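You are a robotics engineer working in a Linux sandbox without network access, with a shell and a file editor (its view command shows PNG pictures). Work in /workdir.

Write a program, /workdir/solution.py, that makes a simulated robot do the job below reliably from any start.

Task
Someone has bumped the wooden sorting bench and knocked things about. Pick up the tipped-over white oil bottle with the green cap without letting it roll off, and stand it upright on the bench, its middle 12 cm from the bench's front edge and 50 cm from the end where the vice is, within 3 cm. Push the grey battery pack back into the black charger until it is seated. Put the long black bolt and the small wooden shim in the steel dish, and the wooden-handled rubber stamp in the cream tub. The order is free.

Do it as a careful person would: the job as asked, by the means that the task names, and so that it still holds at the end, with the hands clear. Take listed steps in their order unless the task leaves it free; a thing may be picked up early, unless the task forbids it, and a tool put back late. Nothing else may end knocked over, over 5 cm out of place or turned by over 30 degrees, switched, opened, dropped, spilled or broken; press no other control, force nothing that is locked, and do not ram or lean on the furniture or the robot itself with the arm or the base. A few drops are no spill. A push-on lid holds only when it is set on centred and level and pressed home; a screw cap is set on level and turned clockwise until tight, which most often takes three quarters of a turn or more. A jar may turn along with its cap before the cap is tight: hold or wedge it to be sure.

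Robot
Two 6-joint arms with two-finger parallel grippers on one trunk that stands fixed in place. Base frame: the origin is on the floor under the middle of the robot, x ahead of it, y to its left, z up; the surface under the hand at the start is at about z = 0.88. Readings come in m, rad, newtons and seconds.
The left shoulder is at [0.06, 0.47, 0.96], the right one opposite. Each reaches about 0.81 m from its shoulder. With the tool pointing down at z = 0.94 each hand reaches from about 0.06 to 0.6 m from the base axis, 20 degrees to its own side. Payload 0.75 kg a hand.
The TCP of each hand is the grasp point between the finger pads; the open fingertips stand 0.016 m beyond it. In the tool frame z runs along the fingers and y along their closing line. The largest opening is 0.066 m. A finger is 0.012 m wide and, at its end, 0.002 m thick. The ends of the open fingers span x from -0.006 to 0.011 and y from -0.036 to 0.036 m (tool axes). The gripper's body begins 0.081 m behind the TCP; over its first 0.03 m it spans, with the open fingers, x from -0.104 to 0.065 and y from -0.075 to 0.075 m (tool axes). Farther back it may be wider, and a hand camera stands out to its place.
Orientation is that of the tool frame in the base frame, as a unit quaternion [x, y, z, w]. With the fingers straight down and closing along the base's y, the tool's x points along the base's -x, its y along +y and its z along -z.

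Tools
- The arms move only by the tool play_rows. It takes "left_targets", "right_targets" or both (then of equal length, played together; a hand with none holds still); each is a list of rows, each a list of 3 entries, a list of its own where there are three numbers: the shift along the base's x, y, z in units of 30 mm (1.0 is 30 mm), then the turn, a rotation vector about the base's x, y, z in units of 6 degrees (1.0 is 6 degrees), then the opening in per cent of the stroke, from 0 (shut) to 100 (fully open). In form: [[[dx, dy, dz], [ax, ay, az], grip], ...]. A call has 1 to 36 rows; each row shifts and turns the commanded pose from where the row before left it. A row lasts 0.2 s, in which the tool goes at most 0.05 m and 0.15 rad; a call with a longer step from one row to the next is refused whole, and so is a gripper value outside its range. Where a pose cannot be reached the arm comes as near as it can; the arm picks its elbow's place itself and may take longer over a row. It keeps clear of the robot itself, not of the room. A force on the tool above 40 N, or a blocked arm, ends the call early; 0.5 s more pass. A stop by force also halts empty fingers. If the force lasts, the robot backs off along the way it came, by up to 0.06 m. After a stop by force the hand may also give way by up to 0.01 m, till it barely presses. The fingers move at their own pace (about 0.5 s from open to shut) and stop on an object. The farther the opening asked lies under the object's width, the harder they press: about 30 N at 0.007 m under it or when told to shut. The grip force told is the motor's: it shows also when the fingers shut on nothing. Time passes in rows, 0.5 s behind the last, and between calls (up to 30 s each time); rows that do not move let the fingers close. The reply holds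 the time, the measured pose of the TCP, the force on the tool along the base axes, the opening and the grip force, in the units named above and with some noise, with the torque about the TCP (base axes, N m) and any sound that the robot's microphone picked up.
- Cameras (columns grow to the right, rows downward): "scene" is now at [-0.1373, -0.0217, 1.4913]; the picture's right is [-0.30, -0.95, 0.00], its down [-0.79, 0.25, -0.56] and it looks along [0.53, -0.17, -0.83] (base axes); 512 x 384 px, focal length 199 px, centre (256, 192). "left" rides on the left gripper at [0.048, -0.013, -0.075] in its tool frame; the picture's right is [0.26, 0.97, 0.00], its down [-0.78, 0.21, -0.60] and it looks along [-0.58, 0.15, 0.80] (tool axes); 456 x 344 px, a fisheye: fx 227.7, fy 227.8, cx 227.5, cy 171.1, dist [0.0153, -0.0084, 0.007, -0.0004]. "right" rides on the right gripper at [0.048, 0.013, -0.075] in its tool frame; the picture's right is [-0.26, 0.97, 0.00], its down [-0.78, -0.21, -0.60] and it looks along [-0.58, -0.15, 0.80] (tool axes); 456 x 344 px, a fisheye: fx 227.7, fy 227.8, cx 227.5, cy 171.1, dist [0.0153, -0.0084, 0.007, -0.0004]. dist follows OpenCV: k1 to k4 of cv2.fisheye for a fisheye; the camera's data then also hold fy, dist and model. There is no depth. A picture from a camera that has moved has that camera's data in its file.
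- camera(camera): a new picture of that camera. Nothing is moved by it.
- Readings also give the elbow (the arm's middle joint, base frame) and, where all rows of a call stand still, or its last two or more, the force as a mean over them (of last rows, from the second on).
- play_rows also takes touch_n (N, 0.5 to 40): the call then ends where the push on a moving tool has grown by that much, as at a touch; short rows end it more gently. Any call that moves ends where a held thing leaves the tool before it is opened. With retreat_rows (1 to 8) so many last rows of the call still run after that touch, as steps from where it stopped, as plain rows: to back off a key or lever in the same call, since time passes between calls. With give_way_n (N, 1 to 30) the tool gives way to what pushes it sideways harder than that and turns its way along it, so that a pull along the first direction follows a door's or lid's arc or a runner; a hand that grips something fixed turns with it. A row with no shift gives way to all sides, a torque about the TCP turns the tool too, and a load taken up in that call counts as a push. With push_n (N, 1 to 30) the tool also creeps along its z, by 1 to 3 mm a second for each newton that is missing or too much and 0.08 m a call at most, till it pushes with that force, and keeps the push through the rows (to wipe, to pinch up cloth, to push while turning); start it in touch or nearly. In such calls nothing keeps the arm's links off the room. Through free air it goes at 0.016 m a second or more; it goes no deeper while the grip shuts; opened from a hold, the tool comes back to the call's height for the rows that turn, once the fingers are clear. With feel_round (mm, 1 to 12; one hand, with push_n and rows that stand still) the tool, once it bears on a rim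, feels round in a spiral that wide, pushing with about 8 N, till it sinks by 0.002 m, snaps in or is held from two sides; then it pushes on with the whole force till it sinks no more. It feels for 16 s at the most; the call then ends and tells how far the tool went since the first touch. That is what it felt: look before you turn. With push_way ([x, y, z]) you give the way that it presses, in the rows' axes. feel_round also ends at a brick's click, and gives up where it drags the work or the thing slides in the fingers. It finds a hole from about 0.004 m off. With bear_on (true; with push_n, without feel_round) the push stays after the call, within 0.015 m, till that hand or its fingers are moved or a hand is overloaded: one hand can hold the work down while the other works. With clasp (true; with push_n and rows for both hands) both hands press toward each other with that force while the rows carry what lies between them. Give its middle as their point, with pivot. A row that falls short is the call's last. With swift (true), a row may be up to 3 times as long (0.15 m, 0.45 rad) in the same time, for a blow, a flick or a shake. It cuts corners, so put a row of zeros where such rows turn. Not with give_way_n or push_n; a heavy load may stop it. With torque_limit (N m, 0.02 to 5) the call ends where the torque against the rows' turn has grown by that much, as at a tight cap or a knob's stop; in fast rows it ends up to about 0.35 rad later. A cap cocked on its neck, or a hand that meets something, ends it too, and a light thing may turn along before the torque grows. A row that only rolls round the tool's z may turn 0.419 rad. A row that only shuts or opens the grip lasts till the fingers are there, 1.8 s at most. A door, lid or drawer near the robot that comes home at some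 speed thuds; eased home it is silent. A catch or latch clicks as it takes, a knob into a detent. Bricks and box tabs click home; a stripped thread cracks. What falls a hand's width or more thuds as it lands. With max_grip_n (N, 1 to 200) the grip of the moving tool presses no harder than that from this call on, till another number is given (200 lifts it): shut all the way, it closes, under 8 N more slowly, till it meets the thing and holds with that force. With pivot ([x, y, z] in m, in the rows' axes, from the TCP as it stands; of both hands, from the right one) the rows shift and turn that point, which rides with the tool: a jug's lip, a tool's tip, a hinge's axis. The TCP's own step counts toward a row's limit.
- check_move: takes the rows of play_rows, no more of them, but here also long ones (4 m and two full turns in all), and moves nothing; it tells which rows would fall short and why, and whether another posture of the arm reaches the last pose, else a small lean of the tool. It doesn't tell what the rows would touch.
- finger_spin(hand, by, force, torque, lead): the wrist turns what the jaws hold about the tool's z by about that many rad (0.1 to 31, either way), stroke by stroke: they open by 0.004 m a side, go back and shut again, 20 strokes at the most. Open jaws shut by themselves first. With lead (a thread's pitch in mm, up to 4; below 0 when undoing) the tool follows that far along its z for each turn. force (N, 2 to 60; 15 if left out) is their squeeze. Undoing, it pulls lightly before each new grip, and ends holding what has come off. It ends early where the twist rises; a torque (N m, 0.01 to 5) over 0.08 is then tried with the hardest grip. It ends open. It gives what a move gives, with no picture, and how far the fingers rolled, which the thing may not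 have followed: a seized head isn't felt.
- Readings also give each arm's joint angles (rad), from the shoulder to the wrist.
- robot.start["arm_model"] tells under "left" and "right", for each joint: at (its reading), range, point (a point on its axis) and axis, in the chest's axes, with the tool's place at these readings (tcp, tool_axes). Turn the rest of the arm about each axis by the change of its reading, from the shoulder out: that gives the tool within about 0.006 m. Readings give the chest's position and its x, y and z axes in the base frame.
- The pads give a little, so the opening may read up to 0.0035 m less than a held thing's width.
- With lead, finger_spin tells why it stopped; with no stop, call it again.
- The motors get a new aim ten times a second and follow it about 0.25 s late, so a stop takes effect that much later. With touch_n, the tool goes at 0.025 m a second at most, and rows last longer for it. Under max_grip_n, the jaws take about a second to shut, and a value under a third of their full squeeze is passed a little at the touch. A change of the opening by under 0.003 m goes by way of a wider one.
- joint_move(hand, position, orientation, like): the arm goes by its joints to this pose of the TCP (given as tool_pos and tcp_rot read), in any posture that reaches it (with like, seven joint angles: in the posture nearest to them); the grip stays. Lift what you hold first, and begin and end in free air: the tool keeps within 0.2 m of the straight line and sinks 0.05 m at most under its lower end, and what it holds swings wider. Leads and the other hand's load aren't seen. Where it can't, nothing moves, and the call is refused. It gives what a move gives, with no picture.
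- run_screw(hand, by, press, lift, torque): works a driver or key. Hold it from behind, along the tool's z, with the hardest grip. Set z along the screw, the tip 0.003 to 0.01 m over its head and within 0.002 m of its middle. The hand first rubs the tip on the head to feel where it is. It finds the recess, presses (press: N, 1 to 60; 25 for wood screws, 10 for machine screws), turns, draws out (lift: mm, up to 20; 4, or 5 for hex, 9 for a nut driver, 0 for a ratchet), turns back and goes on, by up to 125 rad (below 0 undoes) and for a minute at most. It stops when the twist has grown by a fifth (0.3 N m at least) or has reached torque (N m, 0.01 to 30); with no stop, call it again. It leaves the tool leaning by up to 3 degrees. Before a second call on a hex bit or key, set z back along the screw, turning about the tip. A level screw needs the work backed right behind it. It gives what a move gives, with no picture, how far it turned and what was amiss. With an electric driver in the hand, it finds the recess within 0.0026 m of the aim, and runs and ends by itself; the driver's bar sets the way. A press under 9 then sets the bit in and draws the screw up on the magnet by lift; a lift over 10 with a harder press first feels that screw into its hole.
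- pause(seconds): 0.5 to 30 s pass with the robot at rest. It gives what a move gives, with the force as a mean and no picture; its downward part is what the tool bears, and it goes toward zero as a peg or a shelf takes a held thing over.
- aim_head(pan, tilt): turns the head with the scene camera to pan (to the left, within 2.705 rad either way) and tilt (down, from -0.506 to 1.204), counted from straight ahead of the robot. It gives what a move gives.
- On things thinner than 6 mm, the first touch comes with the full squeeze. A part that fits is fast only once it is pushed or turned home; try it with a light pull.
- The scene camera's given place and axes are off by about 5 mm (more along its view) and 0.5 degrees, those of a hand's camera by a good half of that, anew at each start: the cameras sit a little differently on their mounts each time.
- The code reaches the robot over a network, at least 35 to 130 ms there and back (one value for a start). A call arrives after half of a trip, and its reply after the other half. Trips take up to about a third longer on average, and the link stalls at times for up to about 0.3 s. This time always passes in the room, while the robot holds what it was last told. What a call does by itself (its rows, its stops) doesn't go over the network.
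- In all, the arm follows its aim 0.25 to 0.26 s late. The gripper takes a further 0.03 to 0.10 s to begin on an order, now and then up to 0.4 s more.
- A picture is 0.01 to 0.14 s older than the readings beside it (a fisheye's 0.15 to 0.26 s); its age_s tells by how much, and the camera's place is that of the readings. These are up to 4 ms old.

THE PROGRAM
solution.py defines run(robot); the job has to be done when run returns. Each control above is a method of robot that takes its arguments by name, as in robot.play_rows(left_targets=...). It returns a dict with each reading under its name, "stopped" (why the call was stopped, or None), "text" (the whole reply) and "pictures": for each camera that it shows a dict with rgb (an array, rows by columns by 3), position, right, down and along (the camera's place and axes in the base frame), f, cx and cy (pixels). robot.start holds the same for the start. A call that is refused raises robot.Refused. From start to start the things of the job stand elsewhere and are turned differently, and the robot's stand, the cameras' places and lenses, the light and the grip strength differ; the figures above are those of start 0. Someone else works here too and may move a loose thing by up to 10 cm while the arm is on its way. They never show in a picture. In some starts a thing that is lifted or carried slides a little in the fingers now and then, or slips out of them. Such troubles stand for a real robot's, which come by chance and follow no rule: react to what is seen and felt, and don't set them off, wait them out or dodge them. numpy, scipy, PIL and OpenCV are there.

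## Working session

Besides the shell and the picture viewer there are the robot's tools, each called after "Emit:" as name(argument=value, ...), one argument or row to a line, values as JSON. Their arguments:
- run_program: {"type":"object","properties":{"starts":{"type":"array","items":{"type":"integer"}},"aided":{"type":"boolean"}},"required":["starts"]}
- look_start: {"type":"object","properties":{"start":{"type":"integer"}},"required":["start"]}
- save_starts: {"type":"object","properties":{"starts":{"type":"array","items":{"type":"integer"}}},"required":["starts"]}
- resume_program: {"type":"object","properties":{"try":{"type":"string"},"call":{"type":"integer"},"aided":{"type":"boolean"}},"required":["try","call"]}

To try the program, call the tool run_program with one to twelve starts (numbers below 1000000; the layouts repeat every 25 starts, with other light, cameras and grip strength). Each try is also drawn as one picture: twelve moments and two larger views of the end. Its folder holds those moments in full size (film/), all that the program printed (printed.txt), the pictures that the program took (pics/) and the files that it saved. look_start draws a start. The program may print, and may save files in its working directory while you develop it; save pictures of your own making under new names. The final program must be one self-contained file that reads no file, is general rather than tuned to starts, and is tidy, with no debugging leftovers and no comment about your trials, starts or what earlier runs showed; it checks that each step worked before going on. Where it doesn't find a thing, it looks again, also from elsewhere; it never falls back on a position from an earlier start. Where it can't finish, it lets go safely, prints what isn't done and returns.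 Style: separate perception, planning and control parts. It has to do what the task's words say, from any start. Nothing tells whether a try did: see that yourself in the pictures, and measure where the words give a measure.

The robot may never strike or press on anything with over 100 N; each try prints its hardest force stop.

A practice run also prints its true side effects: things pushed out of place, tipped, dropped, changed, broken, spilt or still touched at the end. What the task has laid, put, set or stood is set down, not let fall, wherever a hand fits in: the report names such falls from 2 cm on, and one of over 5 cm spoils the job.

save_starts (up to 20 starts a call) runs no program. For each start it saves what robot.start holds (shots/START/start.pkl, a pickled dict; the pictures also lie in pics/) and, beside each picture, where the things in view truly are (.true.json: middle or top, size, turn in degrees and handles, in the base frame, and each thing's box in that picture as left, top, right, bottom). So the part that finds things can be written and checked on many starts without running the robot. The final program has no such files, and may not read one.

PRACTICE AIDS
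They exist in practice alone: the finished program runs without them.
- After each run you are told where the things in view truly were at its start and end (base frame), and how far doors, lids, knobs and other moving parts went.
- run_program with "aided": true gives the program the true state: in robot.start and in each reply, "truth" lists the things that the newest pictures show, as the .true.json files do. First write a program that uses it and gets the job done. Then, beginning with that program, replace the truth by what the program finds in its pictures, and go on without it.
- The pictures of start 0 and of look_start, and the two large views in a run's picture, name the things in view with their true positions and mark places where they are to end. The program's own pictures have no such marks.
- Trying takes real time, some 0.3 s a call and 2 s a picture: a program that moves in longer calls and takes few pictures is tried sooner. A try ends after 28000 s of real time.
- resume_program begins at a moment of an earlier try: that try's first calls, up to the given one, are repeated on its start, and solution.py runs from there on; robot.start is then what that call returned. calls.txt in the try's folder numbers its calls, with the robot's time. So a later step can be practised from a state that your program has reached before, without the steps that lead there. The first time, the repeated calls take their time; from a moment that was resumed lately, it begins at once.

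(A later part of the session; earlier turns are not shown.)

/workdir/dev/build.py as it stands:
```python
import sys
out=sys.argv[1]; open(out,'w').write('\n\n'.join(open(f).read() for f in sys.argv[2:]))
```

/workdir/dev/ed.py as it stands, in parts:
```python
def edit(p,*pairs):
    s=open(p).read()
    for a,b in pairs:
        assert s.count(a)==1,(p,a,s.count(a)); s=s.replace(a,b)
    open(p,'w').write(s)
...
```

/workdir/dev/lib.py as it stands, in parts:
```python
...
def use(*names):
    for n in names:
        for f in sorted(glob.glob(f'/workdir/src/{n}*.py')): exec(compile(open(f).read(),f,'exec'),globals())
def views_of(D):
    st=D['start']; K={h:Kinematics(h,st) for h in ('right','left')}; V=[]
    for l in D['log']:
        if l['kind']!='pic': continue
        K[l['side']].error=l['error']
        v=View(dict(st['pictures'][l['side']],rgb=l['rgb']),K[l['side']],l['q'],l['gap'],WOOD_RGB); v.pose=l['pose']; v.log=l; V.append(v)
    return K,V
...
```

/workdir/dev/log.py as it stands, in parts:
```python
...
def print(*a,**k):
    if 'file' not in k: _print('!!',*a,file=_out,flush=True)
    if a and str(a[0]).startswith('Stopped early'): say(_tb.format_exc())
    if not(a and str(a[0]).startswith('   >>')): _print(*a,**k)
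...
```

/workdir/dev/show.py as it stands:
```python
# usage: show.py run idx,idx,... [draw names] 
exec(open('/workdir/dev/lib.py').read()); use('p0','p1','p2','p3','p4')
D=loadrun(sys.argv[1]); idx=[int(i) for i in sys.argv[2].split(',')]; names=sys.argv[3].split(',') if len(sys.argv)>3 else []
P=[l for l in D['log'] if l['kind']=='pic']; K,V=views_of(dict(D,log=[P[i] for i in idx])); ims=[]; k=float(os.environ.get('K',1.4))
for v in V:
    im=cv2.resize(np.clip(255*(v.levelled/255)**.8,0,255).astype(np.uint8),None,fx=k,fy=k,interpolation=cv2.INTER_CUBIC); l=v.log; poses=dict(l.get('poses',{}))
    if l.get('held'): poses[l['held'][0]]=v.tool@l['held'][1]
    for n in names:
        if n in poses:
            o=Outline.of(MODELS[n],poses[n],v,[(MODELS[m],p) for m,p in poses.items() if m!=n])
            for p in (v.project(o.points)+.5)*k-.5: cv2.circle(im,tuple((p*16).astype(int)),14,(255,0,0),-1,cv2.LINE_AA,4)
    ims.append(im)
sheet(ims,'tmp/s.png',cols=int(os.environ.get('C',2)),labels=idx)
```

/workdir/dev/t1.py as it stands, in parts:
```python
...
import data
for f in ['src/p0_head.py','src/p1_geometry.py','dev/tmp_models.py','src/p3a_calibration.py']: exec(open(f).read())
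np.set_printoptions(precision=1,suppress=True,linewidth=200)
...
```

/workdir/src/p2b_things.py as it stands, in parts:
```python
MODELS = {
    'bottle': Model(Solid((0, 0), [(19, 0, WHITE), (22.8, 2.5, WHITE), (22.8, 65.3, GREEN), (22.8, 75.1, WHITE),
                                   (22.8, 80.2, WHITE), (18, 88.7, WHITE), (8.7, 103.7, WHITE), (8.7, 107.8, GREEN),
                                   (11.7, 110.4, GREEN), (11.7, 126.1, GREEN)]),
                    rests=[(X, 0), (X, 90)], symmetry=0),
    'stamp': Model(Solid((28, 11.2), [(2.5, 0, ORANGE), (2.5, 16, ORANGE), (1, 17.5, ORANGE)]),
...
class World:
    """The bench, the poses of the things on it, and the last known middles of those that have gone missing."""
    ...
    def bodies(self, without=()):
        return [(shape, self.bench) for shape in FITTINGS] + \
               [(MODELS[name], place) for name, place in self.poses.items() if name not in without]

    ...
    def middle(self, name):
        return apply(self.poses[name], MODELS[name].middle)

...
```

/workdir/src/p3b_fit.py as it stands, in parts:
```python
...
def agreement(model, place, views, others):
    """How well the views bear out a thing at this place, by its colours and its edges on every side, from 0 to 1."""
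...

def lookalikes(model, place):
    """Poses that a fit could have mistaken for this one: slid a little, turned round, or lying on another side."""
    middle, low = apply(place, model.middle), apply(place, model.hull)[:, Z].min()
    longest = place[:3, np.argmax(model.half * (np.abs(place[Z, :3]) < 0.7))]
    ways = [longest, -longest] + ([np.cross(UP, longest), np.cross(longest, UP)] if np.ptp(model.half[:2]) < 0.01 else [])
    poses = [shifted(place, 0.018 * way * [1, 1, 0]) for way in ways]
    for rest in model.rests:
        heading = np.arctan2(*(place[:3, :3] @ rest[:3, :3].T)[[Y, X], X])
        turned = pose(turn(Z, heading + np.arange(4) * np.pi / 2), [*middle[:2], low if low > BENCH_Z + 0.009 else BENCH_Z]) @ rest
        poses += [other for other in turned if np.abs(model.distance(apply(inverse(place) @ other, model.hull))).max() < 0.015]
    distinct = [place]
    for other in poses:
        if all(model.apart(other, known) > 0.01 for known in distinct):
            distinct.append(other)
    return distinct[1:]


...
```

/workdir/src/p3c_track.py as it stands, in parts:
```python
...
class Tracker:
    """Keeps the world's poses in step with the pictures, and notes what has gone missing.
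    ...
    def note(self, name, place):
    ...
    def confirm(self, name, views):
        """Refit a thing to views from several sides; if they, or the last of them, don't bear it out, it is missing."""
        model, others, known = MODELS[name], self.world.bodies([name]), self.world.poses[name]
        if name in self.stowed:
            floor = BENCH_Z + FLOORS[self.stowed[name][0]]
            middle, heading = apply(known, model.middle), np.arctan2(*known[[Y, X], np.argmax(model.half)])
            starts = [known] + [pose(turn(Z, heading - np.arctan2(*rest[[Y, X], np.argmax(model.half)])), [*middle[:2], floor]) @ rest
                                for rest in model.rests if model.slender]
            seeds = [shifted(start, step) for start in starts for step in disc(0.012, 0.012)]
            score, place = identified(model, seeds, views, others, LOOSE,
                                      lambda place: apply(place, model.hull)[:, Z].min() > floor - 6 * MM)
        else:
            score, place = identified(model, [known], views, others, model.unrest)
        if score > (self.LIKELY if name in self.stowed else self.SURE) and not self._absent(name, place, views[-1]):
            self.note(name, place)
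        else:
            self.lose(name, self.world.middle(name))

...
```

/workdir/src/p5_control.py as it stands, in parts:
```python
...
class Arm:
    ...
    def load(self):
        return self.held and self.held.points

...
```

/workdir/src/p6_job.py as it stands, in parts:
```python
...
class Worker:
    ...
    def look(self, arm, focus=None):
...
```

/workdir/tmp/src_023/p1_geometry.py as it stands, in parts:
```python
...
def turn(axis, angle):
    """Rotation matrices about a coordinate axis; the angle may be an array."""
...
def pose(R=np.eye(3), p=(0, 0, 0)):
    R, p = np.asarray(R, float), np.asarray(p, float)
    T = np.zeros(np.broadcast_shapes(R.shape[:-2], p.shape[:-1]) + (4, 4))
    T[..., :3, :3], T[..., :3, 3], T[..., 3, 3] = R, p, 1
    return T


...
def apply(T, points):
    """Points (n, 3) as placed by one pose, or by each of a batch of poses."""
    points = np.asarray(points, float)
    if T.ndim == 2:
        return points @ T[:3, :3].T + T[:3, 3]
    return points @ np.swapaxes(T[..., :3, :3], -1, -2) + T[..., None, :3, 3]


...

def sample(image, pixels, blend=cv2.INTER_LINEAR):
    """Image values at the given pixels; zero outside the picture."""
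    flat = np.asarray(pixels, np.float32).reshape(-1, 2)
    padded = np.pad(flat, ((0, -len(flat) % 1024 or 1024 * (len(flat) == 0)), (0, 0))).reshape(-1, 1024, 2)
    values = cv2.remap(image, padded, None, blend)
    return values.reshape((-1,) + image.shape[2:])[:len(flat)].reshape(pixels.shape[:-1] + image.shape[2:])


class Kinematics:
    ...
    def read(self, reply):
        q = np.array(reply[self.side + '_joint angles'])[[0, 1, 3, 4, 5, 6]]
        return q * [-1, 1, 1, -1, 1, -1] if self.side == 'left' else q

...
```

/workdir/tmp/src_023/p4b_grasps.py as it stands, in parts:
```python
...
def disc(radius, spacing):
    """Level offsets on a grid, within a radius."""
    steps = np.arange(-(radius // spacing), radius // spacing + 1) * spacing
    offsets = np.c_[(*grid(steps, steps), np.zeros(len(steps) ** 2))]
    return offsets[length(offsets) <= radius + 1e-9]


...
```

```bash
cd /workdir; python3 - <<'EOF'
exec(open('dev/ed.py').read())
edit('src/p1_geometry.py',("def sample(image,",open('tmp/disc.txt').read()+"def sample(image,"))
edit('src/p3c_track.py',("""            middle, heading = apply(known, model.middle), np.arctan2(*known[[Y, X], np.argmax(model.half)])
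            starts = [known] + [pose(turn(Z, heading - np.arctan2(*rest[[Y, X], np.argmax(model.half)])), [*middle[:2], floor]) @ rest
                                for rest in model.rests if model.slender]
""","""            starts = [known] + (settled(model, known, floor) if model.slender else [])
"""))
edit('src/p3b_fit.py',("def lookalikes(","""def settled(model, place, floor):
    \"\"\"The poses on a floor into which a slender thing may settle from a place.\"\"\"
    def heading(T):
        return np.arctan2(*T[[Y, X], np.argmax(model.half)])

    below = [*apply(place, model.middle)[:2], floor]
    return [pose(turn(Z, heading(place) - heading(rest)), below) @ rest for rest in model.rests]


def lookalikes("""))
EOF
cat > dev/t_stow.py <<'EOF'
exec(open('/workdir/dev/lib.py').read()); use('p0','p1','p2','p3','p4')
import re
TN=dict(battery='spare battery pack',charger='battery charger',bottle='silicone oil bottle',stamp='rubber stamp',shim='wooden shim',bolt='roller bolt')
for run in sorted(sum([glob.glob(f'runs/{r}*/log.pkl') for r in sys.argv[1:]],[])):
    D=pickle.load(open(run,'rb')); P=[l for l in D['log'] if l['kind']=='pic']; tr=open(run[:-7]+'trace.txt').read(); s=run[5:17]
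    for m in re.finditer(r'release \w+\n(?:   <.*\n)*\[.*inspect (\w+) \w+\n((?:   look.*\n)+)   confirm',tr):
        n=m[1]; idx=[int(i) for i in re.findall(r'#(\d+)',m[2])]
        if n=='bottle' or n not in P[idx[-1]]['poses']: continue
        K,V=views_of(dict(D,log=[P[i] for i in idx])); W=World(D['bench']); W.poses=dict(P[idx[-1]]['poses']); T=Tracker(W); T.note(n,W.poses[n])
        if n not in T.stowed: s+=' | %s relay'%n; continue
        t0=time.time(); T.confirm(n,V); t=[t for i in idx for t in P[i]['truth'] if t['name']==TN[n]]
        if n not in W.poses: s+=' | %s LOST'%n; continue
        s+=' | %s %s %.2f %s t%.0f/%s (%.0fs)'%(n[:4],'in' if n in T.stowed else 'OUT',agreement(MODELS[n],W.poses[n],V,W.bodies([n])),t and ((W.middle(n)-t[-1]['centre'])*1e3).round().astype(int),np.degrees(np.arccos(W.poses[n][2,2])),t and t[-1]['tilt'],time.time()-t0)
    print(s,flush=True)
EOF
python3 dev/t_stow.py 023 022 017
```

```text
017_start20/ | bolt in 0.74 [-6 -2  1] t93/87 (1s) | shim in 0.79 [-2  1 -1] t128/50 (1s) | stam in 0.69 [-5 -2 -1] t1/0 (1s) | batt in 0.66 [-4 -2 -1] t1/0 (1s)
017_start22/ | bolt in 0.88 [-2  0  0] t93/86 (1s) | shim in 0.58 [-1 -1 -1] t89/90 (1s) | stam in 0.68 [-2 -1 -1] t1/0 (0s) | batt in 0.73 [-2  0 -1] t0/0 (1s)
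017_start23/ | bolt in 0.84 [ 1 -8 -2] t94/86 (1s) | shim in 0.66 [-1 -9 -1] t4/3 (2s) | stam in 0.69 [ 2 -7 -1] t0/0 (0s) | batt in 0.77 [-3 -9 -2] t1/0 (1s)
017_start24/ | bolt in 0.77 [-3  0  1] t93/86 (1s) | shim in 0.63 [-1  0  0] t7/7 (1s) | stam in 0.67 [-2 -1 -1] t0/0 (0s) | batt in 0.77 [-2 -1 -1] t0/0 (1s)
022_start129 | bolt in 0.86 [ 2 -4  0] t94/86 (1s) | shim in 0.56 [ 2 -5  0] t1/0 (1s) | stam in 0.66 [ 3 -1  0] t8/0 (1s) | batt in 0.67 [ 1 -5 -2] t19/20 (1s)
022_start135 | bolt in 0.77 [0 3 0] t93/86 (1s) | shim in 0.74 [ 0  2 -1] t114/65 (1s) | stamp relay | battery LOST
022_start154 | bolt in 0.87 [ 1 -4  0] t94/86 (1s) | shim in 0.53 [ 1 -4 -1] t7/8 (1s) | stam in 0.66 [ 2 -2 -1] t2/0 (0s) | batt in 0.64 [ 0 -4 -1] t7/6 (1s)
022_start160 | bolt in 0.77 [-1  3 -1] t94/86 (1s) | shim in 0.68 [-2  3 -1] t73/73 (1s) | stam in 0.73 [-2  3 -1] t1/0 (0s) | batt in 0.70 [1 5 0] t4/5 (1s)
022_start54/ | bolt in 0.85 [ 1 -5  0] t94/86 (1s) | shim in 0.66 [ 1 -5  0] t8/9 (1s) | stam in 0.63 [ 2 -4 -1] t0/0 (1s) | batt in 0.71 [ 1 -5 -1] t4/5 (1s)
023_start200 | bolt in 0.66 [-1  2 -2] t94/86 (1s) | shim in 0.74 [-3  4 -2] t98/79 (1s) | stam in 0.68 [-4  1 -1] t2/0 (0s) | batt in 0.70 [-4  2  0] t2/0 (1s)
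023_start201 | bolt in 0.77 [ 0  1 -1] t93/86 (1s) | shim in 0.48 [-1  0  0] t113/67 (1s) | stam in 0.63 [-1  1 -1] t1/0 (0s) | batt in 0.74 [ 0  1 -1] t0/0 (1s)
023_start202 | bolt in 0.81 [-2  3  1] t93/86 (1s) | shim in 0.46 [-2  3  0] t1/0 (1s) | stam in 0.63 [-3  2 -1] t1/0 (0s) | batt in 0.78 [ 0  2 -1] t1/0 (1s)
023_start203 | bolt in 0.67 [ 2 -5  0] t94/86 (1s) | shim LOST | stam in 0.68 [ 3 -4  0] t2/0 (0s) | batt in 0.66 [ 1 -4 -1] t1/0 (2s)
023_start205 | shim in 0.42 [ 2  1 -1] t1/0 (1s) | bolt in 0.70 [1 1 0] t115/65 (1s) | stam in 0.78 [1 0 0] t1/0 (0s) | batt in 0.75 [ 2  1 -1] t1/0 (1s)
023_start206 | bolt in 0.83 [-2 -1  0] t93/86 (1s) | shim in 0.60 [-1 -1 -1] t4/0 (1s) | stam in 0.67 [-1 -1  0] t1/0 (1s) | batt in 0.74 [-3 -1 -1] t1/0 (1s)
023_start207 | bolt in 0.85 [-2 -2  1] t94/86 (1s) | shim in 0.69 [-2 -3  0] t5/6 (2s) | stam in 0.76 [-3 -1 -1] t1/0 (1s) | batt in 0.70 [-2 -2 -1] t1/0 (1s)
023_start208 | bolt in 0.88 [-2 -2  1] t93/86 (1s) | shim in 0.61 [-2 -1  0] t90/90 (1s) | stam in 0.71 [-2 -1 -1] t1/0 (1s) | batt in 0.70 [-3 -2 -1] t1/0 (1s)
023_start210 | bolt in 0.78 [-3  4  0] t93/86 (1s) | shim in 0.76 [-1  5 -1] t105/73 (1s) | stam in 0.69 [-4  3 -1] t1/0 (0s) | batt in 0.70 [ 0  5 -1] t4/5 (1s)
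```

```bash
cd /workdir; grep -n -B8 -A22 "shim is not where" runs/023_start203/trace.txt | cut -c1-200; grep -n -B3 -A12 "LOST" runs/023_start207/trace.txt | cut -c1-200
```

```text
45-[93 t=228] carry dish left
46-   held shim score 0.76  gap 10.8
47-   look #37 corr [-0.1 -0.8  2.4 -1.3 -1.1 -4.4] bolt 0.3 (0.68) dish 0.3 (0.51)
48-[99 t=242] release left
49-[101 t=246] inspect shim left
50-   look #38 corr [ 0.2 -0.2  0.3  0.9 -0.5 -1.1]
51-   look #39 corr [-0.  -0.5  0.   0.6 -1.  -4.7]
52-   confirm shim LOST
53:!! Starting the step afresh: the shim is not where it was.
54-[106 t=254] free_hands
55-   look #40 corr [-0.2 -0.1 -1.  -0.5  4.1 -3.2]
56-   look #41 corr [ 0.1 -0.4 -0.2  1.7 -0.5 -0.5]
57-   look #42 corr [-0.1  0.4 -0.2 -0.8  1.   0. ]
58-   look #43 corr [ 0.2  0.1  0.8  1.8  0.8 -1.2]
59-   search 4 False {'shim': None}
60-   look #44 corr [-0.3  0.4  0.3  1.3  0.7  0.3]
61-   look #45 corr [-0.   0.7 -0.4  0.   2.5  1.2]
62-   look #46 corr [ 0.1 -0.5  0.1  0.1 -0.2 -4.8]
63-   look #47 corr [-0.6  0.4 -0.5 -0.9  2.2 -0.5]
64-   look #48 corr [-0.1 -0.1 -0.3 -2.4  0.9  1.8]
65-   look #49 corr [ 0.2 -0.3  0.2 -0.7  2.9  1.4]
66-   look #50 corr [ 0.   0.   0.6 -3.4 -1.3  0.6]
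67-   look #51 corr [ 0.3 -0.3  0.6 -0.5 -1.6 -0.5]
68-   look #52 corr [ 0.4 -0.   0.8 -1.2 -0.9  0.8]
69-   look #53 corr [-0.4  0.2  0.4  1.2  0.1 -1.1]
70-   look #54 corr [-0.3  0.4  0.   1.  -0.7 -0. ]
71-   look #55 corr [ 0.1 -0.  -0.1  0.5  0.4 -0.5]
72-   look #56 corr [-0.6  0.  -0.3 -2.6  1.2 -1.2]
73-   look #57 corr [-0.1  0.4  0.8  3.  -0.7 -0.3]
74-   look #58 corr [ 0.2  0.2  0.1 -2.5  2.7  0.8]
75-   look #59 corr [ 0.3 -0.8  0.4 -1.2  1.9 -0.5]
54-   plan stamp right  cost 0.8 tilt 40 40 q2 2.46 0.93 open 53
55-[111 t=265] inspect tub right
56-   look #40 corr [-0.3 -0.3 -1.7 -0.8  0.5  2.4]
57:   look #41 corr [-0.4  0.3 -0.5  0.9 -0.   0.3] LOST tub
58-!! Starting the step afresh: the tub is not where it was.
59-[115 t=274] free_hands
60-   look #42 corr [ 0.4 -0.  -0.4  1.8  0.2  1.3]
61-   look #43 corr [ 0.2 -0.3  0.2 -1.3 -1.  -3. ]
62-   look #44 corr [ 0.2 -0.9 -0.2 -2.5  0.2 -0.2]
63-   look #45 corr [-0.8 -0.2  0.1 -2.2 -0.8 -1.4]
64-   search 4 False {'tub': ([0.401, 0.043, 0.909], 0.63)}
65-[124 t=299] plan
66-   plan stamp right  cost 0.3 tilt 25 25 q2 2.30 0.97 open 53
67-[125 t=308] inspect tub right
68:   look #46 corr [ 0.4  0.5 -1.2 -4.4 -2.4 -0.4] LOST tub
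69-   look #47 corr [-0.7  0.6  0.6  0.7 -1.6  1.2]
70-!! Starting the step afresh: the tub is not where it was.
71-[129 t=319] free_hands
72-   look #48 corr [ 0.4  0.  -0.6 -0.6  1.6  1.2]
73-   look #49 corr [-0.4 -0.3  0.2 -1.3  0.2 -1.4]
74-   look #50 corr [-0.2 -0.6  0.   0.9 -1.3 -2.8]
75-   look #51 corr [ 0.1  0.8 -0.9  1.2  0.5 -0.2]
76-   search 4 False {'tub': ([0.4, 0.043, 0.91], 0.69)}
77-[138 t=346] plan
78-   plan stamp right  cost 0.3 tilt 25 25 q2 2.30 0.98 open 53
79-[139 t=357] inspect tub right
80-   look #52 corr [-0.3 -0.1 -0.4 -2.  -0.7 -0.5]
```

```bash
cd /workdir; sed -n 76,100p runs/023_start203/trace.txt | cut -c1-200; K=1.3 C=3 python3 dev/show.py 023_start203 37,38,39,40,41,42 shim,bolt; cp tmp/s.png tmp/s1.png;  K=1.0 C=3 python3 dev/show.py 023_start207 40,41,42,46,47,52 tub
```

```text
   look #60 corr [ 0.4 -0.8 -0.6 -0.8  2.1 -1.3]
   look #61 corr [-0.1 -0.9 -1.1 -3.1  3.1 -0.6]
   look #62 corr [-0.1 -0.5 -0.   0.  -1.7 -0.8]
   look #63 corr [-0.   0.3  0.5  0.5 -1.6  0.2]
   search 20 True {'shim': ([0.706, 0.154, 0.904], 0.49)}
[155 t=383] plan
   plan stamp left  cost 1.4 tilt 50 50 q2 0.92 1.96 open 53
[156 t=396] inspect tub left
   look #64 corr [ 0.   0.5  0.7  0.8 -1.   0. ]
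   look #65 corr [-0.3  0.2  0.2 -1.7  3.3 -0.4]
   confirm tub 0.6 mm score 0.75
[160 t=405] inspect stamp left
   look #66 corr [ 0.7  0.6  0.3  2.3 -1.2 -1.2]
   look #67 corr [ 1.  -0.2  1.   1.8  0.2 -0.5]
   confirm stamp 0.6 mm score 0.57
[164 t=413] plan
   plan stamp left  cost 1.5 tilt 50 50 q2 0.92 1.96 open 53
[164 t=413] grip left
   look #68 corr [ 0.6 -0.5 -0.  -0.1 -1.1 -1.3] stamp 0.3 (0.94)
   look #69 corr [ 0.4 -0.5  0.6 -1.9 -1.5 -0.8] stamp 0.4 (0.67)
   held stamp score 0.55  gap 29.8
   look #70 corr [ 0.1 -0.8  2.  -2.9 -3.2 -1.9]
[174 t=428] carry tub left
   held stamp score 0.53 ('SLID', [-0.2, 0.2, 2.7, -0.1, 0.1, 0.2]) gap 29.8
   look #71 corr [-0.2 -0.1  0.2  3.1  3.3 -2.7] tub 0.7 (0.83)
```

View /workdir/tmp/s1.png

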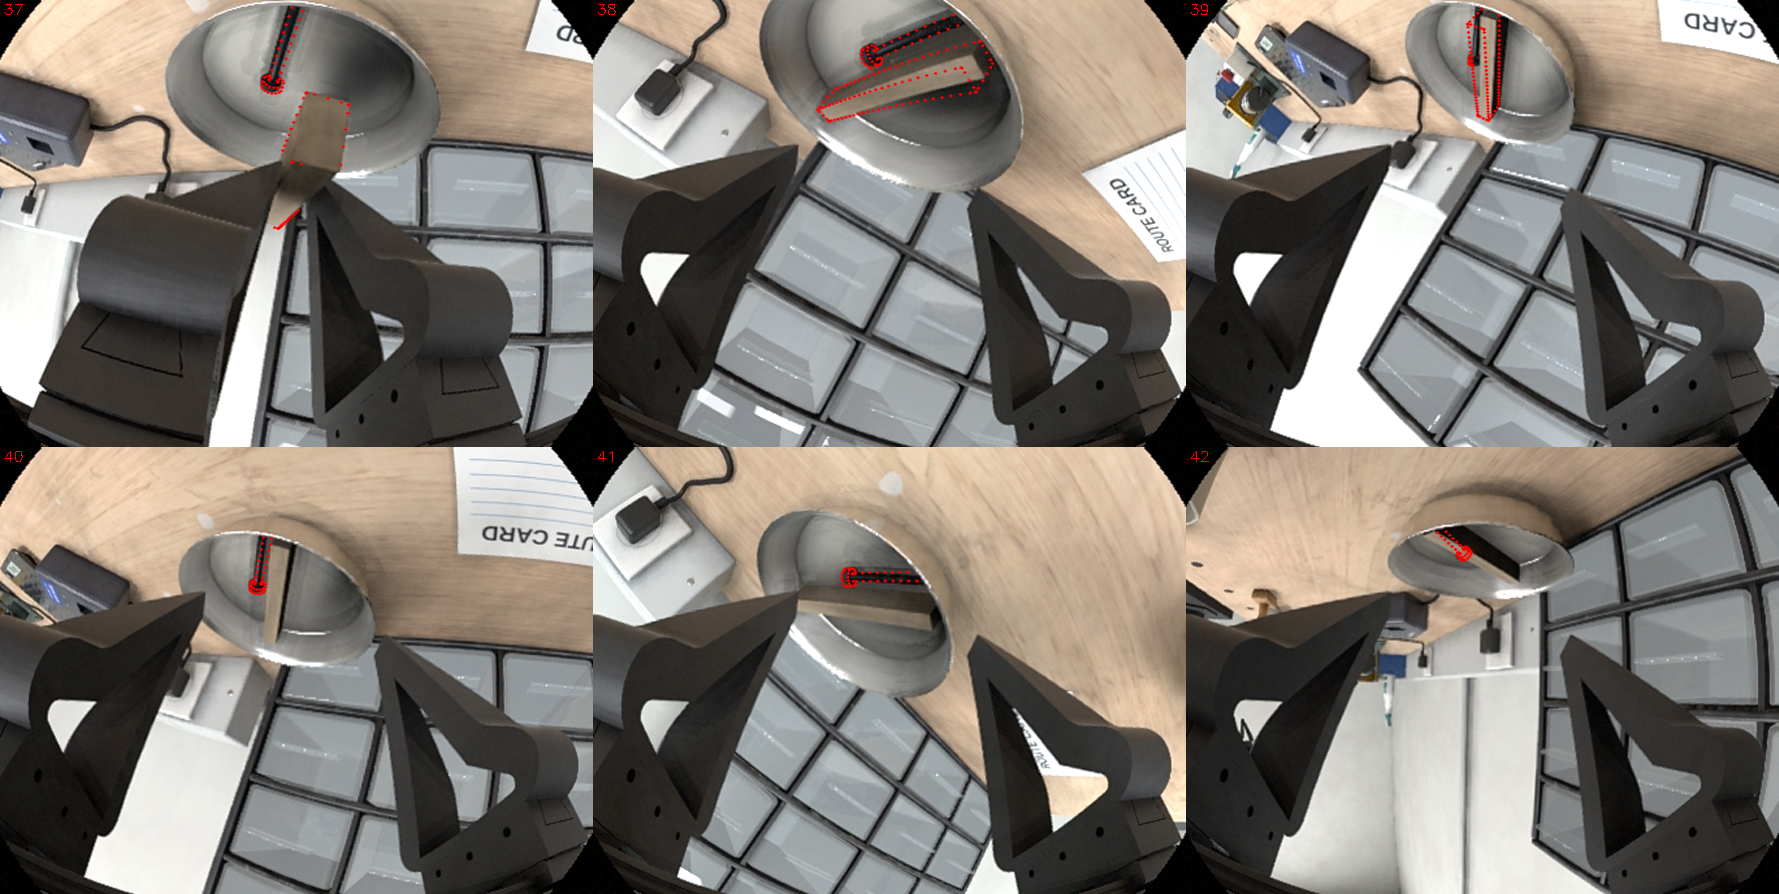

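View /workdir/tmp/s.png

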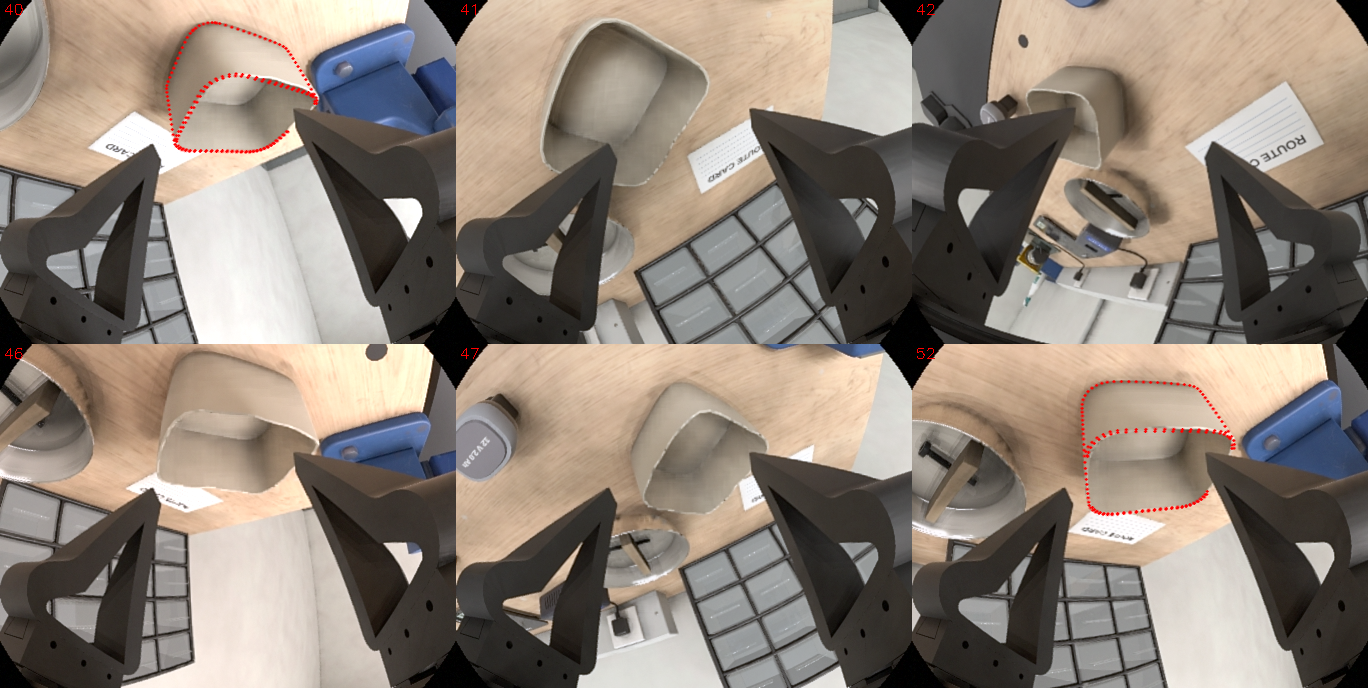

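```bash
cd /workdir; dev/mk.sh dev/log.py; cat dev/mk.sh; cat > dev/mon.sh <<'EOF'
while true; do echo "$(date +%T) $(free -m | awk '/Mem/{print $3}') $(ps -eo rss,cmd --sort=-rss | grep -i python | head -12 | awk '{printf "%d ", $1/1024}')"; sleep 5; done
EOF
(setsid nohup bash dev/mon.sh > tmp/mon.txt 2>&1 &) ; sleep 1
```

```text
2573 solution.py
#!/bin/sh
cd /workdir; python3 dev/build.py solution.py src/p* "$@" && python3 -c "import ast;ast.parse(open('solution.py').read())" && wc -l solution.py
```

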